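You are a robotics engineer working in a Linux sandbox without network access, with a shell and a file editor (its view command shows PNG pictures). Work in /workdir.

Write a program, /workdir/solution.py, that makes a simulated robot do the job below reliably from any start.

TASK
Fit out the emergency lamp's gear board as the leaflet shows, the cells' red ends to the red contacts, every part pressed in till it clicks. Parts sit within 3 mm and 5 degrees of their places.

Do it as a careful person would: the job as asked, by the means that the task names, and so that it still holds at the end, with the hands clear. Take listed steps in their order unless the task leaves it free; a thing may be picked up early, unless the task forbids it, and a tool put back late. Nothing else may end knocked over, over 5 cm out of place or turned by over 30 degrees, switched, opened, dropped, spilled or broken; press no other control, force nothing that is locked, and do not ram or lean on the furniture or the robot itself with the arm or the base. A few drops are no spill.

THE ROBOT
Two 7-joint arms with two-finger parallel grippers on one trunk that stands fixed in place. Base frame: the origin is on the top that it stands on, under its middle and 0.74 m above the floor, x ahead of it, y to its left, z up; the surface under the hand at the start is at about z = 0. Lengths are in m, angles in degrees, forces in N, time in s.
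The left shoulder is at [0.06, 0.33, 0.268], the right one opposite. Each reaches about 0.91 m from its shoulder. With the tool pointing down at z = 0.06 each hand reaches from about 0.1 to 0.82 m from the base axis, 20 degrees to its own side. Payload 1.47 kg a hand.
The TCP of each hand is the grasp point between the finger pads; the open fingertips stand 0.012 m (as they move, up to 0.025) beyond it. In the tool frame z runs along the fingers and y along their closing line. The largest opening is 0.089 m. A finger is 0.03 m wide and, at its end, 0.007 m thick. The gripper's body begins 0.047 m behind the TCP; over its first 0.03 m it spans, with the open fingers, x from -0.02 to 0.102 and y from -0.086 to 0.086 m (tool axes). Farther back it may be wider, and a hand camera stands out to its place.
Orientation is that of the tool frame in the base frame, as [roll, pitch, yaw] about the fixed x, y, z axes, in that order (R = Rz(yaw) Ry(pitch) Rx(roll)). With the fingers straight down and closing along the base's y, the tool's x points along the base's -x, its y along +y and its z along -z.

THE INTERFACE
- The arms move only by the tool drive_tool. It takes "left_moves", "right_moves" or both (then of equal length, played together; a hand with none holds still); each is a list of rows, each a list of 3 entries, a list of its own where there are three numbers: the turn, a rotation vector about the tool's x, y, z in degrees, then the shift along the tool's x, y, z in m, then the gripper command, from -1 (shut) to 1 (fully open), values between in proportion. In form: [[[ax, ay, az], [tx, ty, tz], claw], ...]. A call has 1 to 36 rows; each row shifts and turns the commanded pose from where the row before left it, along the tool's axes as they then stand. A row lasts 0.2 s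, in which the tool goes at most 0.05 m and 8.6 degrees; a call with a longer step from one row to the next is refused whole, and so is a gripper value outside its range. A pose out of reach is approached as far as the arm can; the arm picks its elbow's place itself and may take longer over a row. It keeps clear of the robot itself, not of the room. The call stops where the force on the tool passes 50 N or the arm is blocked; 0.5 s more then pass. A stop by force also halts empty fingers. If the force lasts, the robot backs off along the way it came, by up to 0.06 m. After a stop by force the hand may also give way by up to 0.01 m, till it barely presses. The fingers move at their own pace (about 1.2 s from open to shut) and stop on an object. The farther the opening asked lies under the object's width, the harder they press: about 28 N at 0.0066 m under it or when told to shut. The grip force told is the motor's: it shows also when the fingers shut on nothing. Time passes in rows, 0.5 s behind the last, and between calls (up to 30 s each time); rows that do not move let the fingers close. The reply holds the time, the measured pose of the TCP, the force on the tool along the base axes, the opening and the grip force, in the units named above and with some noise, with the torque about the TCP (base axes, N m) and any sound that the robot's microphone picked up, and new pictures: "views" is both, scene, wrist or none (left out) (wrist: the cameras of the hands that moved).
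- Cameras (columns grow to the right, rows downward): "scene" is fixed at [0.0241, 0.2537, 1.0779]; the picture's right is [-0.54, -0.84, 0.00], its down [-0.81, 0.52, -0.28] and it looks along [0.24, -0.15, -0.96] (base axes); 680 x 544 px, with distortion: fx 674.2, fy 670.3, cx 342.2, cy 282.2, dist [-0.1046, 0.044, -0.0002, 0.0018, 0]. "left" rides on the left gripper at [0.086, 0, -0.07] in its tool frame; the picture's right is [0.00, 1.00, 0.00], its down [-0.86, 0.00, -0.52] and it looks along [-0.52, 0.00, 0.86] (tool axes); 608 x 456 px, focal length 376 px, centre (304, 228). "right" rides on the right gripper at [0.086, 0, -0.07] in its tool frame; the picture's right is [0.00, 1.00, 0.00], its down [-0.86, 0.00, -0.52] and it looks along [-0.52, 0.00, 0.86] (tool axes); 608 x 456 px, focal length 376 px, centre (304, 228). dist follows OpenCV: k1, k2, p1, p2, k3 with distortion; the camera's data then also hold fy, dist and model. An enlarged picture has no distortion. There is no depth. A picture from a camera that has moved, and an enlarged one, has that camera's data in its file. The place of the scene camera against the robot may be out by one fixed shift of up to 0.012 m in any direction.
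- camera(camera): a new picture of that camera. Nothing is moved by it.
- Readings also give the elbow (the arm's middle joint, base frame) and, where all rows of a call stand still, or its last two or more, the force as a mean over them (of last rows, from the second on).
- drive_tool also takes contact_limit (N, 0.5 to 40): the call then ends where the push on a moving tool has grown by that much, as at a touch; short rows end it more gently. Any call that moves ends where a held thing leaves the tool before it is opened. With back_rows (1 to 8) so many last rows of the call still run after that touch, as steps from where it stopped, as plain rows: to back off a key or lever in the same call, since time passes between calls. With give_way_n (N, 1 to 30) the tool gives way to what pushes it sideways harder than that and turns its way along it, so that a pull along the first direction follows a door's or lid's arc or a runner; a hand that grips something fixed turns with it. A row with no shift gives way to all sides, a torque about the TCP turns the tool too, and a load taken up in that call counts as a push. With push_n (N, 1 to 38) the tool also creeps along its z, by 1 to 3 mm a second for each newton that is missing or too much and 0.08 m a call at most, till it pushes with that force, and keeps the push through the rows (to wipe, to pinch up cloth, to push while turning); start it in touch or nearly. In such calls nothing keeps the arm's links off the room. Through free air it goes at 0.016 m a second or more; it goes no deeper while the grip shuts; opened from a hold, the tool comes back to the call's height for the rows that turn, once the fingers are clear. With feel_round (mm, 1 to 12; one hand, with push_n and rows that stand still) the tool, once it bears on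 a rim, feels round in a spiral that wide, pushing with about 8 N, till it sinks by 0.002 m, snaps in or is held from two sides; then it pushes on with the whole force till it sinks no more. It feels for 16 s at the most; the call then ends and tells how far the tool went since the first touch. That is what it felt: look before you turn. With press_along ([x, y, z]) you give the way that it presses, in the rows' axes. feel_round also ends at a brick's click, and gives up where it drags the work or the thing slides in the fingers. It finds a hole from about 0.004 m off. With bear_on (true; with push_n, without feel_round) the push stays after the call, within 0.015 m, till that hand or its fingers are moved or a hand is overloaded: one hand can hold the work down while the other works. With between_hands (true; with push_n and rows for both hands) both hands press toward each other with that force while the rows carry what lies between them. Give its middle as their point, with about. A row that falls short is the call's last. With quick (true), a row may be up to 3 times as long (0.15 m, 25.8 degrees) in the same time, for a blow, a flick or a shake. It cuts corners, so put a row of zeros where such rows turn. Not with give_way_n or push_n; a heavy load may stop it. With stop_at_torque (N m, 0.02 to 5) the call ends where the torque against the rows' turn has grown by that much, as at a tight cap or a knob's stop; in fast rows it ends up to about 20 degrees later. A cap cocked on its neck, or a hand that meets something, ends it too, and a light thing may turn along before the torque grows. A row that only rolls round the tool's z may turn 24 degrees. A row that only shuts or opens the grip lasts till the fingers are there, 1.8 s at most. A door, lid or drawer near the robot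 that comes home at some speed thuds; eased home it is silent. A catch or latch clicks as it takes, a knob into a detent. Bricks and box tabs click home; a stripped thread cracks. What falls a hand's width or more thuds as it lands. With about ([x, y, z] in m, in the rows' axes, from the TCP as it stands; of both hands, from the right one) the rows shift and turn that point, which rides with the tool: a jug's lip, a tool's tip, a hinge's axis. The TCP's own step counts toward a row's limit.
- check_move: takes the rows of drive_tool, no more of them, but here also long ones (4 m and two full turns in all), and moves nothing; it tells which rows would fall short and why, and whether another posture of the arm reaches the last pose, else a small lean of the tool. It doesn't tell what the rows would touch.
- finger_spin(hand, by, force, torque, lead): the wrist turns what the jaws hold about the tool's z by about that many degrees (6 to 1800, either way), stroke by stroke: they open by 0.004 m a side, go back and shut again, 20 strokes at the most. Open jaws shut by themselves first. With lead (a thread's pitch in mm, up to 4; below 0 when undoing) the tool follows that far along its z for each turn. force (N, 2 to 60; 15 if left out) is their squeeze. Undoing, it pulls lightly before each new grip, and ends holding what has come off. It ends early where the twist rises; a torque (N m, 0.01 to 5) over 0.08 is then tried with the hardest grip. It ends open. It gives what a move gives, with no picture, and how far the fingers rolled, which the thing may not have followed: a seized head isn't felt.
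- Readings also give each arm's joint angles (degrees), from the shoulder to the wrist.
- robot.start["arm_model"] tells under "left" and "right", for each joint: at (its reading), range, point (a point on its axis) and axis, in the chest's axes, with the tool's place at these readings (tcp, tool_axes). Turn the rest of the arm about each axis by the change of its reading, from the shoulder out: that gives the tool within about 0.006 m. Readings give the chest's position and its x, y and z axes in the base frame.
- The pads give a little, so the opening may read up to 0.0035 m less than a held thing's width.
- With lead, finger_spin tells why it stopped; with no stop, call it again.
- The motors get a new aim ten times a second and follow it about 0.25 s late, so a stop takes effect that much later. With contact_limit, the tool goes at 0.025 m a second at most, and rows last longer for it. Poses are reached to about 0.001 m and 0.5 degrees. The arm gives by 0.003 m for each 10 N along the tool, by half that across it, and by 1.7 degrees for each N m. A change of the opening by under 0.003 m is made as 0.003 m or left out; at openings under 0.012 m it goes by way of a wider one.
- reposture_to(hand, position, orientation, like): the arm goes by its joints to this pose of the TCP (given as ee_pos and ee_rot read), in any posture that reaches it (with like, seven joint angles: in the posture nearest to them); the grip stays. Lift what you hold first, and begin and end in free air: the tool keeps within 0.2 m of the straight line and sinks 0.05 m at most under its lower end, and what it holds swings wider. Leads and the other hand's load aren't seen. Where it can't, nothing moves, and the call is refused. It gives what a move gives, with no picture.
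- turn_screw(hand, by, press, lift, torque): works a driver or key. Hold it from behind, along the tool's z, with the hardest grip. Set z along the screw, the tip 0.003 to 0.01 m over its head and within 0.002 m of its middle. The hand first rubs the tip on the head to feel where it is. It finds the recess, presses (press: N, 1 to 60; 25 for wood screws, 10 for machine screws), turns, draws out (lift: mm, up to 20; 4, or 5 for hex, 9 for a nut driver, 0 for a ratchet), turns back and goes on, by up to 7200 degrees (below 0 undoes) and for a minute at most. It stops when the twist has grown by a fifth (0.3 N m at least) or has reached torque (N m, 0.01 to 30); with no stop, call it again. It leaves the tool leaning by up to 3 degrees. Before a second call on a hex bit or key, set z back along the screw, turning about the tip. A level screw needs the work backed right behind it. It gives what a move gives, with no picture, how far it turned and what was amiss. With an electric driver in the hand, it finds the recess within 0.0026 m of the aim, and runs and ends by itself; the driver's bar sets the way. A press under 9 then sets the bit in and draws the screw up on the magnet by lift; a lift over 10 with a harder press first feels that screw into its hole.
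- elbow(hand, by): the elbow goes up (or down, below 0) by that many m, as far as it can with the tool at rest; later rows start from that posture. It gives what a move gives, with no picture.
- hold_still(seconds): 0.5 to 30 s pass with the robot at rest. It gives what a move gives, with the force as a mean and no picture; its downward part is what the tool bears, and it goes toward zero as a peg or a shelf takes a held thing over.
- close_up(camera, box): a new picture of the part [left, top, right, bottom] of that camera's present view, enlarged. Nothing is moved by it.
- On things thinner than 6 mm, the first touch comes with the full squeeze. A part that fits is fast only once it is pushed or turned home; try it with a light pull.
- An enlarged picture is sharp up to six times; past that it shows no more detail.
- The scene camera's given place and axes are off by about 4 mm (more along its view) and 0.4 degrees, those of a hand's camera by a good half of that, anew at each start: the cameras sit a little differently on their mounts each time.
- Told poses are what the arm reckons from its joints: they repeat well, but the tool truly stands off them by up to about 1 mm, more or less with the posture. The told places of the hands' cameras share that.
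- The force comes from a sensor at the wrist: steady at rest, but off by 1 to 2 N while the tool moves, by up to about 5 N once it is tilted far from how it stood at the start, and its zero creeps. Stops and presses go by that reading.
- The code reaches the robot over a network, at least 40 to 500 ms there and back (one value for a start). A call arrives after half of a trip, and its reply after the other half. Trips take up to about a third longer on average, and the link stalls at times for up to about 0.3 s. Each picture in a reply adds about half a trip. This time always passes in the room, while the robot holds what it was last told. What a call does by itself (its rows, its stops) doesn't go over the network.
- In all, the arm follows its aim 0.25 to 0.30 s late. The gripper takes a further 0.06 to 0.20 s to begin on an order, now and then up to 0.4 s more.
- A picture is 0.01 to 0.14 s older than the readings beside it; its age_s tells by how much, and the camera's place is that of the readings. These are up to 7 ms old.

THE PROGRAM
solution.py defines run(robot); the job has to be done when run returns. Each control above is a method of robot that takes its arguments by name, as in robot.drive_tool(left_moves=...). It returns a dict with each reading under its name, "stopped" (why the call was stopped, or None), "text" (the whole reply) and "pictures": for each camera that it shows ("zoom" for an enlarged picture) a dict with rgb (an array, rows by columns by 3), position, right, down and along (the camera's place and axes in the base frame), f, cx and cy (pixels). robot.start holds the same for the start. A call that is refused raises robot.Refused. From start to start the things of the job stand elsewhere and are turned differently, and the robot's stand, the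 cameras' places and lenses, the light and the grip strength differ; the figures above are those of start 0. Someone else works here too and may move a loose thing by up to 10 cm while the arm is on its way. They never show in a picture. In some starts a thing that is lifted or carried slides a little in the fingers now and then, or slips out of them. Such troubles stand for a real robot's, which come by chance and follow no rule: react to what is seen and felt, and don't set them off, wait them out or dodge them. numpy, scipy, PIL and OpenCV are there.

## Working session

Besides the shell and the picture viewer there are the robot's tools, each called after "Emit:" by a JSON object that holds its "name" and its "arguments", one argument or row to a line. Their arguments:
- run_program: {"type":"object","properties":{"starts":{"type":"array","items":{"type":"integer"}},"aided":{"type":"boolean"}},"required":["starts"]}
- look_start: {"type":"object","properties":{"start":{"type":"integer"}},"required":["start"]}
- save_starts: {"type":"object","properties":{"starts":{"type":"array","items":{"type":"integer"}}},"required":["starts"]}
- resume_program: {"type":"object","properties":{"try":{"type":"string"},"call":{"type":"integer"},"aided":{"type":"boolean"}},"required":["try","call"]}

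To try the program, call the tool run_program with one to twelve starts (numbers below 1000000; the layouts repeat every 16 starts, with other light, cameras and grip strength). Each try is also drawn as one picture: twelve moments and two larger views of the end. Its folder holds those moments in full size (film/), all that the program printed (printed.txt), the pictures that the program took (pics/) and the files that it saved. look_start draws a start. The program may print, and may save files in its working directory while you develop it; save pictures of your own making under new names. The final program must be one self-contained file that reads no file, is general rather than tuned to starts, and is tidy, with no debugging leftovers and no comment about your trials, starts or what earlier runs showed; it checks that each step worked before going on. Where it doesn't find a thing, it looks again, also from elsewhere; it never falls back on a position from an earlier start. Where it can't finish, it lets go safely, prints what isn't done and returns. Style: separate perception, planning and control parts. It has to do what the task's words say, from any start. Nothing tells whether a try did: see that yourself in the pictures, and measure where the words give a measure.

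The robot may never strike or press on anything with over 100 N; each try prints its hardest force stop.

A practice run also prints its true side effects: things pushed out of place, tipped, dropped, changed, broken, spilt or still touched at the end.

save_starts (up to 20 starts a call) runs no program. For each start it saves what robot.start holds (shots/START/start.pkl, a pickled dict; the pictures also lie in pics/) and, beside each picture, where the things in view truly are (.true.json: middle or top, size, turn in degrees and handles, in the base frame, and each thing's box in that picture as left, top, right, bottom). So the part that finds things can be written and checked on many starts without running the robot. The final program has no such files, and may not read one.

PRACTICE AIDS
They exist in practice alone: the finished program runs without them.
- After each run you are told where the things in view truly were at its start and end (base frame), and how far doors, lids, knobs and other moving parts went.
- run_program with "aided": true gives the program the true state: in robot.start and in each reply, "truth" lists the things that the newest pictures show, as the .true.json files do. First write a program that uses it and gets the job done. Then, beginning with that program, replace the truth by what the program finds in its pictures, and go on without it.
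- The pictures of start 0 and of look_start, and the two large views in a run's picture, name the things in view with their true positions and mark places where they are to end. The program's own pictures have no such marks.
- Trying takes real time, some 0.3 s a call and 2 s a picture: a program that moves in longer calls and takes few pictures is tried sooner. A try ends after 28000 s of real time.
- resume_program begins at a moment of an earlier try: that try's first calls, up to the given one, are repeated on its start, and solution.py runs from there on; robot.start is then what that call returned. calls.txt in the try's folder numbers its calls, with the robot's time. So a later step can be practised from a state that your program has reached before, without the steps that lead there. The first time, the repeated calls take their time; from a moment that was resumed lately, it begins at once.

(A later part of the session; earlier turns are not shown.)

```bash
cd /workdir && cat src/50_control*
```

```text
# =============================================================================
# Control: moving an arm, feeling, and taking pictures
# =============================================================================

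MOST_ROWS = 32


class Dropped(Setback):
    """A part has left the fingers."""

    def __init__(self, thing):
        super().__init__("it slipped out of the fingers")
        self.thing = thing


class Arm:
    """One arm with its gripper and camera. Its aim is the commanded pose, its pose the measured one."""

    def __init__(self, robot, side):
        self.robot, self.side, self.chain = robot, side, Chain(side, robot.start)
        self.mount, self.calibrated, self.balance = CAMERA_MOUNT, False, WhiteBalance()
        self.opening = FULL_OPENING
        self.load = None      # the part that it holds, in the tool frame
        self.at_work = True   # away from its parking place
        self.way_out = None   # the pose from which it has slid to a grasp
        self.refused = []     # postures that it would not go to
        self.clicks = 0
        self._read(robot.start)
        self.aim = self.pose

    @property
    def held(self):
        return replace(self.load, pose=self.pose @ self.load.pose)

    def is_near(self, tool):
        """Whether the hand is so nearly over or under this pose that it can go straight there."""
        return norm((place_of(tool) - place_of(self.pose))[:2]) < 30 * MM and gap_between(tool, self.pose)[1] < 20 * DEG

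    def height_over(self, tool):
        return self.pose[2, 3] - tool[2, 3]

    def is_in(self, joints):
        return np.abs(joints - self.joints).max() < 25 * DEG

    def _read(self, reply):
        def reading(name):
            return np.array(reply[f"{self.side}_{name}"])

        self.pose = make_pose(Rotation.from_euler("xyz", reading("ee_rot"), degrees=True), reading("ee_pos"))
        self.joints, self.force = reading("joint angles") * DEG, reading("contact_force")
        self.width = float(reading("gripper_width"))
        self.clicks += "snap" in str(reply.get("heard"))

    def _command(self, control, **arguments):
        try:
            reply = control(**arguments)
        except self.robot.Refused as refusal:
            self.refused.append(np.radians(arguments.get("like", np.degrees(self.joints))))
            raise Setback(f"the {self.side} arm refused a move") from refusal
        self._read(reply)
        note("stopped", reply["stopped"][:150], self.width) if reply["stopped"] and "row's line" not in reply["stopped"] else None
        note("heard", reply["heard"]) if reply.get("heard") and reply["heard"] != "snap" else None
        shortfall = gap_between(self.pose, self.aim)[0] * ("out of reach" in reply["text"])
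        if reply["stopped"] or shortfall:
            self.aim = self.pose
        if self.load and self.width < 4 * MM:
            lost, self.load = self.held, None
            raise Dropped(lost)
        if shortfall > 3 * MM:
            note("short", reply["text"].split("time_s")[0][:250])
            self.refused.append(self.joints)
            raise Setback(f"the {self.side} arm fell short")
        return reply

    def _drive(self, poses, **options):
        claw = float(np.clip(2 * self.opening / FULL_OPENING - 1, -1, 1))
        steps = [pose_step(inverse(first) @ second) for first, second in zip([self.aim, *poses], poses)]
        self.aim = poses[-1]
        rows = [[(step[3:] / DEG).tolist(), step[:3].tolist(), claw] for step in steps]
        return self._command(self.robot.drive_tool, **{f"{self.side}_moves": rows}, **options)

    def _halted(self):
        """Raises the setback for a move that ended early; by then the fingers may be shutting on nothing."""
        self._drive([self.aim] * 3)
        raise Setback(f"the {self.side} arm was stopped on its way")

    def travel(self, route):
        """Goes through the postures in hops so short that the arm keeps to the planned way."""
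        for start, end in zip([self.joints, *route], route):
            hops = int(np.ceil(max(np.abs((end - start) / DEG / ([45] * 6 + [120])).max(), 1)))
            for joints in np.linspace(start, end, hops + 1)[1:]:
                target = self.chain.tool(joints)
                angles = Rotation.from_matrix(target[:3, :3]).as_euler("xyz", degrees=True)
                if self._command(self.robot.reposture_to, hand=self.side, position=place_of(target).tolist(),
                                 orientation=angles.tolist(), like=(joints / DEG).tolist())["stopped"]:
                    self._halted()
                self.aim = target

    def move(self, target, stride=20 * MM, contact=None):
        """Goes straight toward a pose, till it is there or meets a push of so many newtons."""
        start = self.aim
        line = pose_step(inverse(start) @ target)
        count = int(np.ceil(max(norm(line[:3]) / stride, norm(line[3:]) / (5 * DEG), 1)))
        poses = [start @ step_pose(line * (k + 1) / count) for k in range(count)]
        for first in range(0, count, MOST_ROWS):
            stopped = self._drive(poses[first:first + MOST_ROWS], **({"contact_limit": contact} if contact else {}))["stopped"]
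            if stopped and "row's line" in stopped:
                share = place_of(inverse(start) @ self.pose) @ line[:3] / max(line[:3] @ line[:3], 1e-12)
                self.aim = start @ step_pose(line * np.clip(share, 0, 1))
                return
            if stopped:
                self._halted()

    def slide_to(self, entry, tool):
        """Comes down at the entry and slides on from there to the tool's pose, feeling its way."""
        for target, stride in ((entry, 10 * MM), (tool, 5 * MM)):
            self.move(target, stride, contact=5)
            if gap_between(self.pose, target)[0] > 3 * MM:
                self.way_out = entry if target is tool else None
                raise Setback("the fingers didn't get down to it")
        self.way_out = entry

    def rise(self, above=0.0):
        """Goes back the way that it came, and straight up to carry height or so much above it."""
        way_out, self.way_out = self.way_out, None
        if way_out is not None:
            self.move(way_out)
        target = raised(at_carry_height(self.aim, self.width, self.load), above)
        if target[2, 3] > self.aim[2, 3] + 1 * MM:
            self.move(target)

    def set_opening(self, opening):
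        if opening != self.opening:
            self.opening = opening
            self._drive([self.aim])

    def let_go(self):
        thing, self.load = self.held, None
        self.set_opening(self.width + RELEASE_GAP)
        return thing

    def press(self, most_force, most_travel):
        """From a touch, pushes down step by step till a click, the force or the travel ends it.

        The arm yields toward its shoulder as it pushes, so the aim leans that way to keep the push straight.
        """
        self._drive([self.aim] * 2)
        clicks, top, rest_force = self.clicks, self.pose[2, 3], self.force
        inward = unit((self.chain.shoulder - place_of(self.aim)) * [1, 1, 0])
        push = np.zeros(3)
        while self.clicks == clicks and push[2] < most_force and top - self.pose[2, 3] < most_travel:
            step = 1.2 * MM * inward * (push[2] > 2) + push * [1, 1, 0] / 5000 - [0, 0, 3 * MM]
            if self._drive([shift(*step) @ self.aim] * 3)["stopped"] or self.pose[2, 3] - self.aim[2, 3] > 35 * MM:
                break
            push = self.force - rest_force
        note("press", round(1000 * (top - self.pose[2, 3]), 1), push.round(1), self.clicks - clicks)
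        self.relax()

    def wiggle(self):
        """From a touch, circles a little under a light push, so that the held part slips off an edge."""
        shares = np.arange(1, 21) / 20
        angles, radii = 5 * np.pi * shares, (0.5 + 1.1 * shares) * MM
        self._drive(list(shift(radii * np.cos(angles), radii * np.sin(angles), -(1.5 + 2.5 * shares) * MM) @ self.aim))
        self.relax()

    def relax(self):
        """Takes the push off by aiming where the tool is."""
        self.move(shift(*(place_of(self.pose) - place_of(self.aim))) @ self.aim)

    def feel_in(self):
        """Feels round with the held part till it sinks into its seat."""
        self._drive([self.aim] * 3, push_n=12, feel_round=3)
        self.aim = self.pose

    def _view(self, picture):
        if self.pose[2, 3] > 0.1:
            self.balance.take_in(picture["rgb"])
        view = View(picture, place_of(self.pose), self.mount, self.balance.gains)
        margin = int((1 if self.calibrated else 3) * MM * view.focal / 0.11)
        view.free &= ~view.outline(finger_solids(self.width), view.tool, margin)
        return view

    def first_view(self):
        return self._view(self.robot.start["pictures"][self.side])

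    def look(self):
        picture = self._drive([self.aim], views="wrist")["pictures"][self.side]
        return self._view(picture)

    def look_closely(self, points):
        """An enlarged view of the part of the picture that has these points in it."""
        whole = self.robot.start["pictures"][self.side]
        size = np.array(whole["rgb"].shape[1::-1])
        local = apply(inverse(self.pose @ self.mount), points)
        pixels = [whole["cx"], whole["cy"]] + whole["f"] * local[:, :2] / np.maximum(local[:, 2:], 0.02)
        half = size / 2 * np.clip(((np.ptp(pixels, axis=0) + 50) / size).max(), 0.25, 1)
        middle = np.clip((pixels.min(0) + pixels.max(0)) / 2, half, size - half)
        box = np.r_[middle - half, middle + half].astype(int).tolist()
        return self._view(self.robot.close_up(camera=self.side, box=box)["pictures"]["zoom"])
```

```bash
cd /workdir && cat src/60_job*
```

```text
# =============================================================================
# The job
# =============================================================================

TRIES_PER_STEP = 20
VIEWS_PER_SEARCH, SEARCHES_PER_STEP = 20, 5
MOST_PRESSES = 3
HOVER = 6 * MM  # over the height at which a part may first meet the board
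FIRM_PUSH, GENTLE_PUSH = 40, 12  # newtons


class Job:
    """Works through the leaflet's steps, trying a step afresh whenever something goes wrong in it."""

    def __init__(self, robot):
        self.arms = [Arm(robot, side) for side in SIDES]
        self.bench = Bench([np.zeros(3)] + [arm.chain.shoulder for arm in self.arms])
        self.planner = Planner(self.bench, self.arms, robot.start["pictures"]["scene"]["position"])
        self.active = self.arms[0]  # the arm that moved last
        self.in_seat = False        # the present step's part lies in its seat
        self.may_detour = True      # it has not been set down for a better grasp yet
        self.lost = None            # it may lie anyhow near this pose
        self.clicks_before = 0
        self.silent_presses = 0
        self.vain_searches = 0

    @property
    def clicked(self):
        return sum(arm.clicks for arm in self.arms) > self.clicks_before

    def run(self):
        for arm in self.arms:
            self.bench.take_in(arm.first_view(), self.planner.robot_balls(arm))
        for number, seat in enumerate(SEATS, 1):
            if not self.do_step(seat):
                print("Not done:", ", ".join(left.kind.name for left in SEATS[number - 1:]))
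                break
            print(f"{number}. The {seat.kind.name} is home.")
        self.withdraw()

    def withdraw(self):
        """Sets down what is still held and takes the hands away."""
        for _ in range(3):
            try:
                self.free_hands()
                self.park(self.active)
                return
            except Setback as setback:
                print(f"Setback in withdrawing: {setback}.")

    def do_step(self, seat):
        self.in_seat, self.may_detour, self.lost = False, True, None
        self.silent_presses = self.vain_searches = 0
        self.clicks_before = sum(arm.clicks for arm in self.arms)
        for _ in range(TRIES_PER_STEP):
            try:
                self.free_hands()
                self.find_board()
                if not self.in_seat:
                    self.bring(seat)
                if self.in_seat:
                    self.press_home(seat)
                    self.bench.note_step_done()
                    return True
            except Setback as setback:
                print(f"Setback with the {seat.kind.name}: {setback}.")
                note("at")
                if isinstance(setback, Dropped):
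                    self.lose(setback.thing)
            if self.vain_searches >= SEARCHES_PER_STEP:
                break
        return False

    def lose(self, thing):
        """Notes that the present step's part may lie anyhow near where it last was."""
        self.bench.give_up(thing)
        self.lost, self.in_seat, self.may_detour = thing, False, True

    # ----- getting about and looking -----

    def park(self, arm):
        if arm.at_work:
            arm.rise()
            arm.travel(self.planner.route(arm, self.planner.parked[arm]))
            arm.at_work = False

    def go(self, arm, joints):
        self.park(self.planner.other(arm))
        self.active, arm.at_work = arm, True
        arm.rise()
        if joint_travel(arm.joints, joints) > 0.5 * DEG:
            arm.travel(self.planner.route(arm, joints))

    def look(self, arm, busy_with=()):
        view = arm.look()
        self.bench.take_in(view, self.planner.robot_balls(arm), busy_with)
        return view

    def board(self):
        """The board, as the last view has shown it."""
        if not self.bench.board:
            raise Setback("the board has moved")
        return self.bench.board

    def search(self, found, interest=1.0):
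        """Looks where the bench has been seen least, till something is found. Tells whether it was."""
        for _ in range(VIEWS_PER_SEARCH):
            choice = not found() and self.planner.search_view(self.bench.worth_searching() * interest)
            if not choice:
                break
            arm, joints = choice
            self.go(arm, joints)
            arm.set_opening(FULL_OPENING)
            self.look(arm)
            note("search", arm.side, [(t.kind.name[:4], round(float(t.trust), 1)) for t in self.bench.loose if t.kind is SEATS[self.bench.steps_done].kind])
        self.vain_searches += not found()
        return bool(found())

    def find_board(self):
        if not self.bench.leaflet_seen and self.bench.steps_done == 0:
            self.search(lambda: self.bench.leaflet_seen, nearness([0.45, 0, 0], [0.1, 0.35, 1]))
        if not self.search(lambda: self.bench.board, nearness([0.28, 0, 0], 0.25)):
            raise Setback("the board is nowhere to be seen")

    def calibrate(self, arm):
        """Finds how the arm's camera truly sits, by looking at the board from three sides."""
        if arm.calibrated:
            return
        sightings = []
        for joints in self.planner.views_round(arm, self.bench.board.place, 0.26):
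            self.go(arm, joints)
            arm.set_opening(FULL_OPENING)
            view = self.look(arm)
            sightings.append((view, self.board()))
        if len(sightings) == 3:
            result = calibrated(sightings)
            if not result:
                raise Setback("the views of the board don't agree")
            arm.mount, self.bench.board = result
            note("mount", diff(CAMERA_MOUNT, arm.mount))
        arm.calibrated = True

    # ----- fetching a part -----

    def bring(self, seat):
        """Takes a part to its seat, or to where it can be grasped better."""
        fallen = self.lost and self.find_fallen()
        if fallen and self.bench.lies_in(seat, fallen) and self.silent_presses < MOST_PRESSES:
            self.bench.remove(fallen)
            self.in_seat = True
            return
        transfer = self.line_up(seat, fallen)
        self.pick_up(transfer)
        self.go(transfer.arm, transfer.over_goal)
        if transfer.to_seat:
            self.put_in(transfer.arm, seat)
        else:
            self.set_down(transfer.arm, transfer.goal)
            self.may_detour = False

    def find_fallen(self):
        """Looks from several sides at where the part was lost. Gives the part, or None."""
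        lost, target = self.lost, self.lost.place * [1, 1, 0] + [0, 0, 0.02]
        self.bench.remove(lost)
        rounds = {arm: self.planner.views_round(arm, target, 0.22) for arm in self.arms}
        arm = max(self.arms, key=lambda arm: len(rounds[arm]) + 0.5 * (arm is self.active))
        self.calibrate(arm)
        views = []
        for joints in rounds[arm]:
            self.go(arm, joints)
            arm.set_opening(FULL_OPENING)
            views.append(self.look(arm, [lost]))
        self.board()
        self.lost = None
        fallen = self.bench.take_in_fallen(views, lost) if views else None
        note("found", lost.kind.name, (lost.place / MM).round(), fallen and ((fallen.place / MM).round(1), round(tilt_of(fallen.pose) / DEG), round(fallen.trust, 2)))
        return fallen

    def find_part(self, kind):
        """Searches the bench till a part of this kind is known; failing that, picks a place for a closer look."""
        if not self.search(lambda: self.bench.parts(kind) and self.bench.board):
            missing, self.bench.missing = self.bench.missing, None
            if not missing and self.bench.board:
                missing = Thing(kind, self.bench.board.pose @ shift(self.planner.random.choice([-0.06, 0.06])))
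            if missing:
                self.lose(replace(missing, kind=kind))
                self.bench.missing = None
            raise Setback("it is nowhere to be seen")

    def line_up(self, seat, fallen):
        """Goes over a part and plans anew by what shows there, till a hand is over its grasp.

        A fallen part is known better from its several views, so the hand goes for it at once.
        """
        earlier = list(self.bench.loose)
        for _ in range(6):
            self.find_part(seat.kind)
            things = [fallen] if fallen else self.bench.parts(seat.kind)
            transfer = TransferSearch(self.planner, seat).best(things, self.may_detour)
            if not transfer:
                for thing in things:
                    self.bench.give_up(thing)
                raise Setback("no grasp reaches it")
            arm, thing = transfer.arm, transfer.grasp.thing
            if thing not in earlier and arm.is_near(transfer.entry) and arm.is_in(transfer.over_part):
                return transfer
            note("plan", arm.side, (thing.place / MM).round(), (transfer.over_part / DEG).round(), round(transfer.cost, 1))
            self.calibrate(arm)
            self.go(arm, transfer.over_part)
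            arm.set_opening(transfer.opening)
            if fallen:
                return transfer
            earlier, expected = list(self.bench.loose), replace(thing)
            self.look(arm)
            if not any(other not in earlier and other.overlaps(thing) for other in self.bench.parts(seat.kind)):
                note("not there", round(expected.trust, 2))
                self.bench.give_up(thing)
                self.bench.mirages += [expected] * (expected.trust < 0.6)
        raise Setback("it can't be made out")

    def pick_up(self, transfer):
        arm, grasp, thing = transfer.arm, transfer.grasp, transfer.grasp.thing
        note("pick", arm.side, (thing.place / MM).round(1), round(heading_of(thing.pose) / DEG), round(tilt_of(thing.pose) / DEG), round(thing.trust, 2), "lean", round(grasp.lean / DEG), "cost", round(transfer.cost, 1), transfer.to_seat)
        arm.move(at_carry_height(transfer.entry, transfer.opening))
        arm.set_opening(transfer.opening)
        self.planner.failed_grasps.append(grasp.pose)
        if not thing.stands_upright:
            self.lost = thing
        seen = self.grip(transfer)
        self.planner.failed_grasps.pop()
        self.bench.remove(thing)
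        self.lost = None
        arm.load = replace(seen, pose=between_pads(inverse(arm.pose) @ seen.pose, inverse(grasp.hold)))
        arm.rise()

    def grip(self, transfer):
        """Goes down round the part and shuts the fingers on it. Gives the part as it was seen between them."""
        arm, grasp, thing = transfer.arm, transfer.grasp, transfer.grasp.thing
        arm.slide_to(transfer.entry, grasp.pose)
        seen = part_in(arm.look_closely(thing.corners), thing, self.bench.things_besides(thing))
        if seen.trust < 0.45 or (np.abs((seen.place - thing.place) @ arm.pose[:3, :3]) > np.array([6, 3, 4]) * MM).any():
            raise Setback("it is not between the fingers")
        arm.set_opening(SHUT)
        if not -4 * MM < arm.width - grasp.width < 1.5 * MM:
            width = arm.width
            arm.set_opening(transfer.opening)
            raise Setback(f"the fingers closed to {width / MM:.1f} mm, not to {grasp.width / MM:.1f} mm")
        return seen

    def set_down(self, arm, goal):
        arm.move(goal @ inverse(arm.load.pose), stride=3 * MM, contact=3)
        thing = arm.let_go()
        self.bench.give_up(thing)
        arm.set_opening(min(arm.width + 10 * MM, FULL_OPENING))
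        arm.rise()
        self.look(arm)
        if not any(part.stands_upright and norm(part.place - thing.place) < 30 * MM for part in self.bench.parts(thing.kind)):
            self.lost = thing

    def free_hands(self):
        """Sets a part that is still in the fingers down on bare table."""
        arm = self.active
        if arm.load:
            goal, joints = self.planner.resting_place(arm)
            self.go(arm, joints)
            self.set_down(arm, goal)

    # ----- putting it in -----

    def tool_at_seat(self, arm, seat):
        return upright_over(self.board().pose @ seat.pose, arm.held) @ inverse(arm.load.pose)

    def put_in(self, arm, seat):
        """Lowers the held part till its seat guides it, and lets go of it there.

        Where it catches, the seat's lead-in has pushed it the right way, so the next attempt aims that way.
        """
        kind, nudge = seat.kind, np.zeros(3)
        for attempt in range(5):
            self.hold_over(arm, seat)
            target = self.sight_seat(arm, seat)
            aim = shift(*nudge) @ target
            arm.move(raised(aim, kind.lead_in + HOVER / 2), contact=6)
            arm.move(raised(aim, kind.let_go_at), stride=2 * MM, contact=4)
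            note("touch", diff(target, arm.pose), arm.force)
            if arm.height_over(target) > kind.lead_in + 4 * MM:
                self.lost = Thing(kind, self.bench.board.pose @ seat.pose)
                raise Setback("something lies in its way")
            if kind.guided_from < arm.height_over(target) < kind.lead_in + 1.5 * MM:
                arm.wiggle()
                note("wiggled", diff(target, arm.pose), arm.force)
            if kind.guided_from < arm.height_over(target) < kind.guided_from + 1.5 * MM:
                arm.move(raised(arm.aim, kind.let_go_at - arm.height_over(target)), stride=1 * MM, contact=6)
                note("on", diff(target, arm.pose), arm.force)
            if kind.guided_from < arm.height_over(target) and attempt > 2:
                arm.feel_in()
                note("felt", diff(target, arm.pose))
            if arm.height_over(target) <= kind.guided_from or self.clicked:
                arm.let_go()
                self.in_seat, self.silent_presses = True, 0
                return
            nudge = np.clip(place_of(arm.pose) - place_of(target), -2 * MM, 2 * MM) * [1, 1, 0]
            arm.rise()
        raise Setback("it doesn't go into its seat")

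    def hold_over(self, arm, seat):
        """Brings the held part over its seat, by what a view of both shows."""
        for _ in range(3):
            arm.load = load_in(self.look(arm, [arm.held]), arm.load)
            target = raised(self.tool_at_seat(arm, seat), seat.kind.let_go_at)
            joints = self.planner.posture_over(arm, target)
            if arm.is_near(target) and arm.is_in(joints):
                break
            self.go(arm, joints)
        arm.move(at_carry_height(target, arm.width, arm.load))

    def sight_seat(self, arm, seat):
        """Takes a close view of the held part from just over its seat. Gives the tool's pose that has it home."""
        corners = seat.kind.shape.corners
        arm.move(raised(self.tool_at_seat(arm, seat), seat.kind.lead_in + HOVER), stride=5 * MM, contact=4)
        surroundings = apply(self.bench.board.pose @ seat.pose, corners + np.sign(corners) * [12 * MM, 12 * MM, 0])
        view = arm.look_closely(np.r_[apply(arm.held.pose, corners), surroundings])
        arm.load = load_in(view, arm.load)
        board = fit([view], self.bench.board, leeway(1, 0.3, 0.15, 0.3), 2 * MM, [arm.held])
        note("board", round(board.trust, 2), diff(self.bench.board.pose, board.pose))
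        if board.trust < 0.5:
            self.bench.lose_board()
            raise Setback("the board has moved")
        self.bench.board = board
        return self.tool_at_seat(arm, seat)

    def press_home(self, seat):
        """Presses the part with the shut fingertips till it clicks, and checks where it sits."""
        def seated():
            return Thing(seat.kind, self.board().pose @ seat.pose)

        top = apply(seated().pose, [0, 0, seat.kind.shape.size[2] / 2])
        arm, tool, joints = self.planner.press_posture(self.active, top)
        self.go(arm, joints)
        arm.set_opening(SHUT)
        before = seated()
        self.look(arm, [before])
        if gap_between(seated().pose, before.pose)[0] > 12 * MM:
            raise Setback("the board has moved")
        tool = shift(*(seated().place - before.place)) @ tool
        arm.move(raised(tool, 14 * MM))
        arm.move(raised(tool, -3 * MM), stride=4 * MM, contact=3)
        height = arm.height_over(tool)
        note("top", round(height / MM, 1))
        if -2 * MM < height < seat.kind.guided_from + 2 * MM:
            arm.press(GENTLE_PUSH if self.clicked else FIRM_PUSH, height + 4 * MM)
        height = arm.height_over(tool)
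        arm.rise(10 * MM)
        view = self.look(arm, [seated()])
        seen = fit([view], seated(), leeway(1, 0.5, 1, 2), 2 * MM, [self.bench.board])
        note("check", round(seen.trust, 2), diff(seated().pose, seen.pose), round(height / MM, 1), self.clicked)
        if self.clicked:
            return
        self.silent_presses += 1
        in_place = seen.trust > 0.6 and norm(seen.place - seated().place) < 2 * MM
        if not in_place or self.silent_presses >= MOST_PRESSES and abs(height) > 1 * MM:
            self.lose(seated())
            raise Setback("it is not in its seat")
        if self.silent_presses < MOST_PRESSES:
            raise Setback("it has not clicked")


def run(robot):
    Job(robot).run()
```

```bash
cd /workdir && cat src/30_perception*
```

```text
# =============================================================================
# Perception: pictures, fitting shapes to them, and finding things
# =============================================================================

CAMERA_MOUNT = shift(0.086, 0.0, -0.07) @ turn("y", -31.1 * DEG) @ turn("z", 90 * DEG)
TABLE_TINT = np.array([0.495, 1.0, 0.77])
LEAST_TRUST = 0.4


def filled_patches(mask, least):
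    """The convex outlines of the mask's patches that have at least so many pixels."""
    filled = np.zeros(mask.shape, np.uint8)
    for contour in cv2.findContours(mask.astype(np.uint8), cv2.RETR_EXTERNAL, cv2.CHAIN_APPROX_SIMPLE)[0]:
        if cv2.contourArea(contour) > least:
            cv2.fillConvexPoly(filled, cv2.convexHull(contour), 1)
    return filled > 0


def large_patches(mask, least):
    _, labels, stats, _ = cv2.connectedComponentsWithStats(mask.astype(np.uint8), connectivity=4)
    return mask & (stats[:, cv2.CC_STAT_AREA] > least)[labels]


class WhiteBalance:
    """Takes a camera's colour cast out, going by the table's green."""

    def __init__(self):
        self.tints, self.gains = np.empty((0, 3)), np.ones(3, np.float32)

    def take_in(self, rgb):
        pixels = cv2.blur(rgb, (5, 5))[::8, ::8].reshape(-1, 3) + 0.5
        tints = pixels / pixels[:, 1:2]
        table = (pixels[:, 1] > 30) & (np.abs(tints - TABLE_TINT) < [0.22, 1, 0.17]).all(1)
        self.tints = np.r_[self.tints, tints[table]][:50000]
        if len(self.tints) > 200:
            self.gains = (TABLE_TINT / np.median(self.tints, 0)).astype(np.float32) ** 0.8


def colour_masks(image):
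    """For each named colour, the pixels that may show it. The tray throws blue light on what stands in it."""
    hue, saturation, value = np.moveaxis(cv2.cvtColor(image / 255, cv2.COLOR_RGB2HSV), -1, 0)

    def tinted(low, high, least):
        return ((hue - low) % 360 < high - low) & (saturation > least) & (value > 0.06)

    green, blue = tinted(100, 195, 0.22), tinted(195, 242, 0.35)
    tray, neutral = filled_patches(blue, 4000), saturation < 0.27
    table_level, tray_level = (np.median(value[mask] if mask.any() else value) for mask in (green & ~tray, blue))
    level = np.where(tray, 0.5 * tray_level, table_level)
    return {
        "purple": tinted(243, 305, 0.22), "red": tinted(-50, 15, 0.38), "orange": tinted(15, 35, 0.28),
        "yellow": tinted(35, 64, 0.3), "green": green, "blue": blue,
        "mint": tinted(100, 140, 0.25) & (value > 1.1 * level) | (green & tray),
        "white": neutral & (value > 1.15 * level), "grey": neutral & (value > 0.3 * level),
        "black": neutral | (value < np.where(tray, 1.1, 0.65) * level),
    }


class View:
    """A hand camera's picture, the pose of the tool as it was taken, and which pixels are free to sight."""

    def __init__(self, picture, tcp, mount, gains):
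        axes = np.transpose([picture[axis] for axis in ("right", "down", "along")])
        self.tool = make_pose(Rotation.from_matrix(axes @ CAMERA_MOUNT[:3, :3].T), tcp)
        self.remount(mount)
        self.focal, self.centre = picture["f"], np.array([picture["cx"], picture["cy"]]) - 0.5
        self.image = cv2.GaussianBlur(picture["rgb"].astype(np.float32), (0, 0), 0.7) * gains
        self.masks = colour_masks(self.image)
        self.free = np.ones(self.image.shape[:2], bool)

    def remount(self, mount):
        self.pose = self.tool @ mount
        self.eye = place_of(self.pose)

    def depth(self, points):
        return (points - self.eye) @ self.pose[:3, 2]

    def project(self, points):
        local = (points - self.eye) @ self.pose[:3, :3]
        return self.centre + self.focal * local[..., :2] / np.maximum(local[..., 2:], 0.005)

    def on_level(self, pixels, height):
        """Where the rays of these pixels meet a level plane."""
        rays = (pixels - self.centre) / self.focal @ self.pose[:3, :2].T + self.pose[:3, 2]
        return self.eye + rays * ((height - self.eye[2]) / np.minimum(rays[..., 2], -0.01))[..., None]

    def read(self, mask, pixels):
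        """The mask's value at the pixels; outside the picture it is zero."""
        limit = np.array(mask.shape[::-1]) - 1
        inside = ((pixels > 1) & (pixels < limit - 1)).all(-1)
        index = np.rint(np.clip(pixels, 0, limit)).astype(int)
        return mask[index[..., 1], index[..., 0]] * inside

    def shows(self, points):
        return self.read(self.free, self.project(points))

    def share_shown(self, thing):
        """The share of the thing that lies in the free part of the picture."""
        return self.shows(apply(thing.pose, thing.kind.shape.spots[:, 0])).mean()

    def outline(self, solids, pose, margin=2):
        """The pixels that the solids cover."""
        mask = np.zeros(self.free.shape, np.uint8)
        for solid in solids:
            corners = apply(pose, solid.corners)
            if self.depth(corners).min() > 0.005:
                cv2.fillConvexPoly(mask, cv2.convexHull(np.rint(self.project(corners)).astype(np.int32)), 1)
        return cv2.dilate(mask, np.ones((2 * margin + 1,) * 2, np.uint8)) > 0

    def block_where(self, hidden):
        """Blocks the pixels whose point just over the table is hidden, as the given function tells."""
        height, width = self.free.shape
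        grid = np.stack(np.meshgrid(np.arange(1.5, width, 4), np.arange(1.5, height, 4)), -1)
        mask = hidden(self.eye, self.on_level(grid, 0.015).reshape(-1, 3)).reshape(grid.shape[:2])
        self.free &= cv2.resize(mask.astype(np.uint8), (width, height), interpolation=cv2.INTER_NEAREST) == 0


@dataclass(eq=False)
class Thing:
    """Something of a known kind at a pose; trust tells how well pictures bore it out, from 0 to 1."""
    kind: Kind
    pose: np.ndarray
    trust: float = 0.0

    @property
    def place(self):
        return place_of(self.pose)

    @property
    def corners(self):
        return apply(self.pose, self.kind.shape.corners)

    @property
    def stands_upright(self):
        return tilt_of(levelled(self)) < 10 * DEG and not self.is_perched

    @property
    def is_perched(self):
        """Whether it lies on the board or on other things, not flat on the table or in the tray."""
        return self.corners[:, 2].min() > 8 * MM or np.abs(levelled(self)[2, :3]).max() < np.cos(10 * DEG)

    def distance(self, points):
        return self.kind.shape.distance(apply(inverse(self.pose), points))

    def overlaps(self, other):
        return min(self.distance(other.place), other.distance(self.place)) < 3 * MM


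def levelled(thing):
    """A round part that lies on its side, rolled so that one of its axes is level."""
    axis = thing.kind.round_about
    if axis is None or abs(thing.pose[2, axis]) > 0.7:
        return thing.pose
    return thing.pose @ turn("xyz"[axis], np.arctan2(-thing.pose[2, (axis + 1) % 3], thing.pose[2, (axis + 2) % 3]))


def upright_over(goal, thing):
    """The goal, turned so that the thing gets there with the least turning."""
    kind = thing.kind
    if kind.round_about is None:
        return min(goal @ kind.alike, key=lambda pose: gap_between(pose, thing.pose)[1])
    least, _ = Rotation.align_vectors(goal[:3, kind.round_about], thing.pose[:3, kind.round_about])
    return make_pose(least * Rotation.from_matrix(thing.pose[:3, :3]), place_of(goal))


def on_silhouette(edges, eye):
    """Which edge samples lie between a face turned to the eye and one turned away."""
    sight = eye[..., None, :] - edges[:, 0]
    return ((sight * edges[:, 2]).sum(-1) > 0) != ((sight * edges[:, 3]).sum(-1) > 0)


def visible_edges(view, shape, pose, others):
    """Indices of the shape's edge samples that should show as a change of colour."""
    eye = apply(inverse(pose), view.eye)
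    points = apply(pose, shape.edges[:, 0])
    broad = shape.edge_breadths > 2.5 * view.depth(points) / view.focal
    normals = shape.edge_print_normals
    edge_on = np.abs((unit(eye - shape.edges[:, 0]) * normals).sum(-1)) < 0.2 * norm(normals)
    index = np.flatnonzero(on_silhouette(shape.edges, eye) & view.shows(points) & broad & ~edge_on)
    beside = shape.edges[index, 0] + 0.25 * MM * shape.edge_outward[index]
    entries = np.array([solid.entry(eye, beside) for solid in shape.solids])
    entries[shape.edge_owner[index], np.arange(len(index))] = np.inf
    behind = np.array([solid.colour for solid in shape.solids])[entries.argmin(0)]
    lead = (1 - entries.min(0)) * norm(beside - eye)
    index = index[np.isinf(lead) | ((lead < 1.5 * MM) & (behind != shape.edge_colours[index]))]
    for other in others:
        into = inverse(other.pose)
        eye, ends = apply(into, view.eye), apply(into, points[index])
        in_line = norm(np.cross(eye, unit(ends - eye))) < other.kind.shape.radius + 1 * MM
        if in_line.any():
            entries = np.array([solid.entry(eye, ends, inset=-0.7 * MM) for solid in other.kind.shape.bodies])
            index = index[entries.min(0) > 1]
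    return index


def find_edges(view, shape, pose, index, reach):
    """Searches across each edge sample, so many metres either way, for where its piece's colour ends.

    Gives the points, the outward directions in the picture, the pixels found and which of them are sound.
    """
    edges = shape.edges[index]
    points = apply(pose, edges[:, 0])
    pixels = view.project(points)
    along = unit(view.project(apply(pose, edges[:, 0] + 1e-4 * edges[:, 1])) - pixels)
    outward = view.project(apply(pose, edges[:, 0] + 1e-4 * shape.edge_outward[index])) - pixels
    across = along[:, ::-1] * [-1, 1]
    across *= np.sign((across * outward).sum(-1))[:, None]

    span = max(reach * view.focal / np.median(view.depth(points)), 2.0)
    offsets = np.arange(-np.ceil(span) - 1.5, np.ceil(span) + 1.6, 0.5)
    line = pixels[:, None] + offsets[:, None] * across[:, None]
    profile = sum(cv2.remap(view.image, (line + side * along[:, None]).astype(np.float32), None, cv2.INTER_LINEAR,
                            borderMode=cv2.BORDER_REPLICATE) for side in (-1, 0, 1)) / 3

    shade, darkening = shape.edge_shades[index, None], shape.edge_darkenings[index, None]
    brightness = (profile * shade).sum(-1)
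    level = 130 * norm(profile - brightness[..., None] * shade) / (norm(profile) + 35) - darkening * brightness

    rise = ndimage.maximum_filter1d(level[:, 3:] - level[:, :-3], 5)[:, 1:-1]
    offsets = (offsets[3:] + offsets[:-3])[1:-1] / 2
    change = norm(profile[:, 3:] - profile[:, :-3])
    peaks = (change[:, 1:-1] >= change[:, 2:]) & (change[:, 1:-1] >= change[:, :-2])
    blends_in = shape.edge_colours[index, None] == TRAY_COLOUR
    rise = peaks * (rise + change[:, 1:-1] * np.where(blends_in, 0.7, 0.1 * (rise > 0)))
    rows, best = np.arange(len(index)), np.argmax(rise * np.exp(-0.5 * (offsets / (0.8 * span)) ** 2), 1)
    before, peak, after = (change[rows, best + k] for k in range(3))
    fine = np.clip(0.25 * (before - after) / np.minimum(before - 2 * peak + after, -1e-6), -0.5, 0.5)
    found = pixels + (offsets[best] + fine)[:, None] * across
    return points, across, found, (rise[rows, best] > 4) & view.read(view.free, found)


def edge_misfit(view, shape, pose, index, reach):
    """For each edge sample: how far off the picture's edge lies, the doubt in that, and its rate of change.

    The rate is with the pose, and with the swelling that glare and blur give to prints and to bodies.
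    """
    points, across, found, sound = find_edges(view, shape, pose, index, reach)
    pixel = view.depth(points) / view.focal
    misfit = np.where(sound, ((found - view.project(points)) * across).sum(-1) * pixel, np.inf)
    sideways = across @ view.pose[:3, :2].T
    normal = sideways - (((points - view.eye) * sideways).sum(-1) / view.depth(points))[:, None] * view.pose[:3, 2]
    faces = shape.edges[index, 2:]
    sight = unit(apply(inverse(pose), view.eye) - shape.edges[index, 0])
    sliver = ((faces * sight[:, None]).sum(-1) * (norm(faces) > 2.5 * MM)).max(1).clip(min=0)
    doubt = np.hypot(0.4 * pixel, 0.12 * MM) + 0.6 * sliver * (sliver < 1 * MM + 2 * pixel)
    printed = shape.edge_print_normals[index].any(1)
    return misfit, doubt, np.c_[normal, np.cross(points - place_of(pose), normal), printed, ~printed]


def agreement(view, thing, others=()):
    """The share of the thing's edges that the picture bears out; its long sides can't make up for its ends."""
    shape = thing.kind.shape
    index = visible_edges(view, shape, thing.pose, others)
    if len(index) < 10:
        return 0.0
    misfit, doubt, _ = edge_misfit(view, shape, thing.pose, index, 1 * MM)
    borne_out = np.abs(misfit) < 3 * doubt
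    counted = np.where(~borne_out & (shape.edge_colours[index] == TRAY_COLOUR), 0.5, 1.0)
    crosswise = np.abs(shape.edges[index, 1, 0]) < 0.7
    at_ends = (borne_out[crosswise].sum() + 2) / (counted[crosswise].sum() + 2)
    return min(borne_out.sum() / max(counted.sum(), 20), 0.15 + 1.4 * at_ends)


def fit(views, thing, leeway, reach, others=(), axes=np.eye(3)):
    """The thing with its pose fitted to the edges in the views.

    Leeway is the doubt in the given pose, along and about the axes; reach is how far edges are sought at first.
    """
    shape, pose, frame = thing.kind.shape, thing.pose.copy(), block_diag(axes, axes, np.eye(2))
    leeway = np.r_[leeway, 0.1 * MM, 0.06 * MM]
    for stage, span in enumerate(np.geomspace(reach, 0.7 * MM, 7)):
        if stage % 3 == 0:
            seen = [(view, visible_edges(view, shape, pose, others)) for view in views]
        rows = [edge_misfit(view, shape, pose, index, span) for view, index in seen if len(index)]
        if not rows:
            break
        misfit, doubt, rate = (np.concatenate(column) for column in zip(*rows))
        misfit, doubt, rate = (column[np.isfinite(misfit)] for column in (misfit, doubt, rate @ frame))
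        drift = np.r_[place_of(pose) - thing.place,
                      Rotation.from_matrix(pose[:3, :3] @ thing.pose[:3, :3].T).as_rotvec(), 0, 0] @ frame
        step = np.zeros(8)
        for _ in range(4):
            scale = np.maximum(doubt, 0.25 * span)
            weight = 1 / (scale ** 2 + (misfit - rate @ step) ** 2) / 8
            hold = 1 / (np.square(leeway) + (drift + step) ** 2 / 6)
            step = np.linalg.solve(rate.T * weight @ rate + np.diag(hold), rate.T * weight @ misfit - hold * drift)
        step = frame @ step
        pose = make_pose(Rotation.from_rotvec(step[3:6]) * Rotation.from_matrix(pose[:3, :3]), place_of(pose) + step[:3])
    fitted = Thing(thing.kind, pose)
    fitted.trust = agreement(views[-1], fitted, others)
    return fitted


def leeway(sideways, upward, tilt, spin):
    return np.array([sideways * MM, sideways * MM, upward * MM, tilt * DEG, tilt * DEG, spin * DEG])


def resting_leeway(kind):
    """The doubt in a rough pose; a cell may lie aslant on the rack's pegs."""
    return leeway(5, 0.3, 0.3, 10) if kind.is_board else leeway(5, 3, 6 if kind is CELL else 2, 10)


def calibrated(sightings):
    """The camera's true place on the tool and the board's true pose, from (view, board) pairs from several sides.

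    Gives None if the sightings can't be reconciled.
    """
    board = sightings[-1][1]
    level = shift(*board.place[:2]) @ turn("z", heading_of(board.pose))
    in_camera = [inverse(view.pose) @ fit([view], seen, leeway(4, 4, 1, 1), 3 * MM).pose for view, seen in sightings]

    def errors(values):
        mount = CAMERA_MOUNT @ step_pose(values[:6])
        into_board = inverse(level @ step_pose(values[6:]))
        misses = [pose_step(into_board @ view.tool @ mount @ seen) / leeway(0.4, 0.5, 0.15, 0.1)
                  for (view, _), seen in zip(sightings, in_camera)]
        return np.concatenate(misses + [values / np.r_[leeway(2.5, 2.5, 0.3, 0.3), leeway(20, 0.2, 0.1, 10)]])

    solution = least_squares(errors, np.zeros(12), x_scale=MM, loss="soft_l1")
    note("calibration", np.abs(solution.fun).max().round(1), solution.fun.round(1)[-12:])
    if np.abs(solution.fun).max() > 8:
        return None
    return CAMERA_MOUNT @ step_pose(solution.x[:6]), replace(board, pose=level @ step_pose(solution.x[6:]))


def board_in(view, board, others):
    """The board fitted from its last pose or, if the view hardly bears that out, from a pose near it; else None."""
    for radius, angle in zip([0] + [7 * MM] * 6, circle(6)[[0, 0, 3, 1, 4, 2, 5]]):
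        start = replace(board, pose=shift(radius * np.cos(angle), radius * np.sin(angle)) @ board.pose)
        seen = fit([view], start, leeway(2, 0.3, 0.2, 1), 4 * MM, others)
        if seen.trust > 0.65:
            return fit([view], seen, leeway(2, 0.3, 0.2, 1), 2 * MM, others) if radius else seen
        note("board off", round(seen.trust, 2))
    return None


def slid_along(thing):
    """Poses that have the thing farther along its length, where its sides would fit as well."""
    steps = np.arange(4 * MM, thing.kind.shape.size[0] / 4 + 2 * MM, 4 * MM)
    return list(thing.pose @ shift(np.r_[-steps, steps]))


def refit(view, thing, doubt, others=(), other_poses=(), axes=np.eye(3)):
    """The thing fitted from its pose or, if the view hardly bears that out, from the best of some others."""
    seen = fit([view], thing, doubt, 2.5 * MM, others, axes)
    note("refit", round(seen.trust, 2), diff(thing.pose, seen.pose))
    if seen.trust < 0.85:
        rivals = [fit([view], replace(thing, pose=pose), 2.5 * doubt, 2.5 * MM, others, axes)
                  for pose in [*other_poses, *slid_along(thing)]]
        rival = max(rivals, key=lambda rival: rival.trust)
        note("rival", round(rival.trust, 2), diff(thing.pose, rival.pose))
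        if rival.trust > max(seen.trust + 0.12, 0.5):
            return rival
    return seen


def part_in(view, thing, others):
    """A part whose pose is nearly known, as a close view shows it."""
    return refit(view, thing, leeway(1, 0.7, 1.5, 2), others)


def load_in(view, load):
    """The held part, in the tool frame, as the view shows it; it may have slid or swung between the pads."""
    pads = view.tool @ shift(z=20 * MM)
    slid = [pads @ shift(along * MM, 0, down * MM) @ turn("y", pitch * DEG) @ shift(z=-20 * MM) @ load.pose
            for along, down, pitch in itertools.product((-4, 0, 4), (0, 4, 8), (-12, 0, 12))]
    doubt = np.array([0.6 * MM, 0.4 * MM, 0.6 * MM, 0.5 * DEG, 2 * DEG, 0.5 * DEG])
    seen = refit(view, replace(load, pose=view.tool @ load.pose), doubt, other_poses=slid, axes=view.tool[:3, :3])
    return replace(seen, pose=inverse(view.tool) @ seen.pose) if seen.trust > 0.5 else load


def between_pads(seen, planned):
    """A part's pose in the tool frame once the pads have centred and squared it."""
    pitch = Rotation.from_matrix(seen[:3, :3] @ planned[:3, :3].T).as_rotvec()[1]
    pose = turn("y", pitch) @ planned
    pose[:3, 3] = seen[0, 3], 0.0, seen[2, 3]
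    return pose


def facing_areas(view, spots, poses):
    """For each pose and spot, the cosine under which the view sees it; zero if turned away."""
    sight = unit(apply(inverse(poses), view.eye)[:, None] - spots[:, 0])
    return np.maximum((sight * spots[:, 1]).sum(-1), 0)


def colour_match(view, kind, poses, masks):
    """For each pose: how far the picture has the kind's colours inside its outline, and others round it."""
    shape = kind.shape
    every = max(len(shape.spots) // 800, 1)
    spots, colours = shape.spots[::every], shape.spot_colours[::every]
    pixels = view.project(apply(poses, spots[:, 0]))
    facing = facing_areas(view, spots, poses)
    areas = facing * view.read(view.free, pixels)
    score, total = 0.0, 1e-9
    for colour in set(colours) & set(masks):
        own = colours == colour
        area = areas[:, own].sum(1) + 1e-9
        score += (areas[:, own] * view.read(masks[colour], pixels[:, own])).sum(1) / np.sqrt(area)
        total += np.sqrt(area)
    score *= np.minimum(areas.sum(1) / facing.sum(1) / 0.6, 1) / total
    body = shape.solids[0].colour
    if body in (TRAY_COLOUR, "black") or kind.is_board:
        return score
    index = np.flatnonzero(shape.edge_owner == 0)[::3]
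    edges = shape.edges[index]
    ring = view.project(apply(poses, edges[:, 0] + 3 * MM * shape.edge_outward[index]))
    counted = on_silhouette(edges, apply(inverse(poses), view.eye)) & view.read(view.free, ring)
    return score * (1 - (counted & view.read(masks[body], ring)).sum(1) / np.maximum(counted.sum(1), 1))


def guess_poses(view, kind, rest, colour, centre, area):
    """Poses at all headings that put the kind's patch of this colour on a blob of about its size."""
    shape = kind.shape
    count, floor = 72 if kind.is_board else 24, kind.floor
    poses = turn("z", circle(count)) @ rest
    poses[:, :3, 3] = view.on_level(centre, floor + shape.size[2] / 2)
    poses[:, 2, 3] = floor - apply(rest, shape.corners)[:, 2].min() * (not kind.is_board)
    black_tops = (shape.spot_colours == "black") & (shape.spots[:, 1] @ rest[2, :3] > 0.9)
    spots = shape.spots[(shape.spot_colours == colour) | (black_tops & (colour == "grey"))]
    facing = facing_areas(view, spots, poses) + 1e-9
    middle = (apply(poses, spots[:, 0]) * facing[..., None]).sum(1) / facing.sum(1)[:, None]
    poses[:, :3, 3] += view.on_level(np.tile(centre, (count, 1)), middle[:, 2]) - middle
    ratio = area * (view.depth(middle) / view.focal) ** 2 / (facing.sum(1) * shape.spot_area)
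    return poses[(ratio > 0.35) & (ratio < 3.5)]


def best_guess(view, kind, poses, masks):
    """The pose that matches the colours best, improved by a short random search."""
    random = np.random.default_rng(0)
    scores = colour_match(view, kind, poses, masks)
    for spread in (1.0, 0.6, 0.3):
        if scores.max() < 0.3:
            break
        best = poses[scores.argmax()]
        x, y, spin = random.normal(size=(3, 40)) * spread * [[4 * MM], [4 * MM], [min(3 * MM / kind.shape.radius, 0.15)]]
        poses = shift(best[0, 3] + x, best[1, 3] + y) @ turn("z", spin) @ shift(-best[0, 3], -best[1, 3]) @ best
        poses[0] = best
        scores = colour_match(view, kind, poses, masks)
    return poses[scores.argmax()], scores.max()


def blobs(mask):
    """Middle and area of each patch in a mask."""
    closed = cv2.morphologyEx(mask.astype(np.uint8), cv2.MORPH_CLOSE, np.ones((3, 3), np.uint8))
    _, _, stats, centres = cv2.connectedComponentsWithStats(closed)
    return [(centre, area) for centre, area in zip(centres[1:], stats[1:, cv2.CC_STAT_AREA]) if area >= 20]


def judged(view, thing, masks, others):
    """A thing fitted from a rough pose, with its trust lowered by as much as its colours fail to show."""
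    kind = thing.kind
    seen = fit([view], thing, resting_leeway(kind), 3 * MM, others)
    if kind in (CELL, CLAMP_BAR) and 0.15 < seen.trust < 0.8:
        rivals = [fit([view], Thing(kind, pose), resting_leeway(kind), 3 * MM, others) for pose in slid_along(seen)]
        seen = max([seen] + rivals, key=lambda rival: rival.trust)
    return replace(seen, trust=seen.trust * colour_match(view, kind, seen.pose[None], masks)[0])


def explain_blob(view, kind, rest, colour, centre, area, masks, others):
    """The ways in which a thing of this kind, resting in this way, accounts for a blob."""
    poses = guess_poses(view, kind, rest, colour, centre, area)
    pose, match = best_guess(view, kind, poses, masks) if len(poses) else (None, 0)
    if match < 0.5:
        return []
    nearly_square = kind.round_about is None and kind.shape.size[0] < 1.3 * kind.shape.size[1]
    poses = [pose, pose @ turn("z", np.pi / 2)] if nearly_square else [pose]
    return [judged(view, Thing(kind, pose), masks, others) for pose in poses]


def detect(view, kinds, others=(), expected=(), wanted=lambda place: True, tipped=()):
    """The things of these kinds in a view, apart from the others that are known to be there.

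    Expected things are tried where they were last seen. The tipped kinds are also sought on their sides.
    """
    unexplained, found = view.free.copy(), []
    for other in others:
        unexplained &= ~view.outline(other.kind.shape.solids[2 * other.kind.is_board:], other.pose)
    candidates = [judged(view, thing, view.masks, others) for thing in expected]
    while kinds:
        masks = {colour: mask & unexplained for colour, mask in view.masks.items()}
        seeds = {colour: blobs(masks[colour]) for kind in kinds for colour in kind.seeds}
        for kind in kinds:
            for rest, colour in itertools.product(kind.rests if kind in tipped else kind.rests[:1], kind.seeds):
                for centre, area in seeds[colour]:
                    if wanted(view.on_level(centre, 0.015)):
                        candidates += explain_blob(view, kind, rest, colour, centre, area, masks, others)
        known = len(found)
        for thing in sorted(candidates, key=lambda thing: -thing.trust):
            if thing.trust > LEAST_TRUST and not any(thing.overlaps(other) for other in found):
                found.append(thing)
                unexplained &= ~view.outline(thing.kind.shape.solids, thing.pose)
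        # Cells that touch make one blob, so what is left of it is tried again.
        kinds, candidates = {thing.kind for thing in found[known:]} & {CELL}, []
    return found
```

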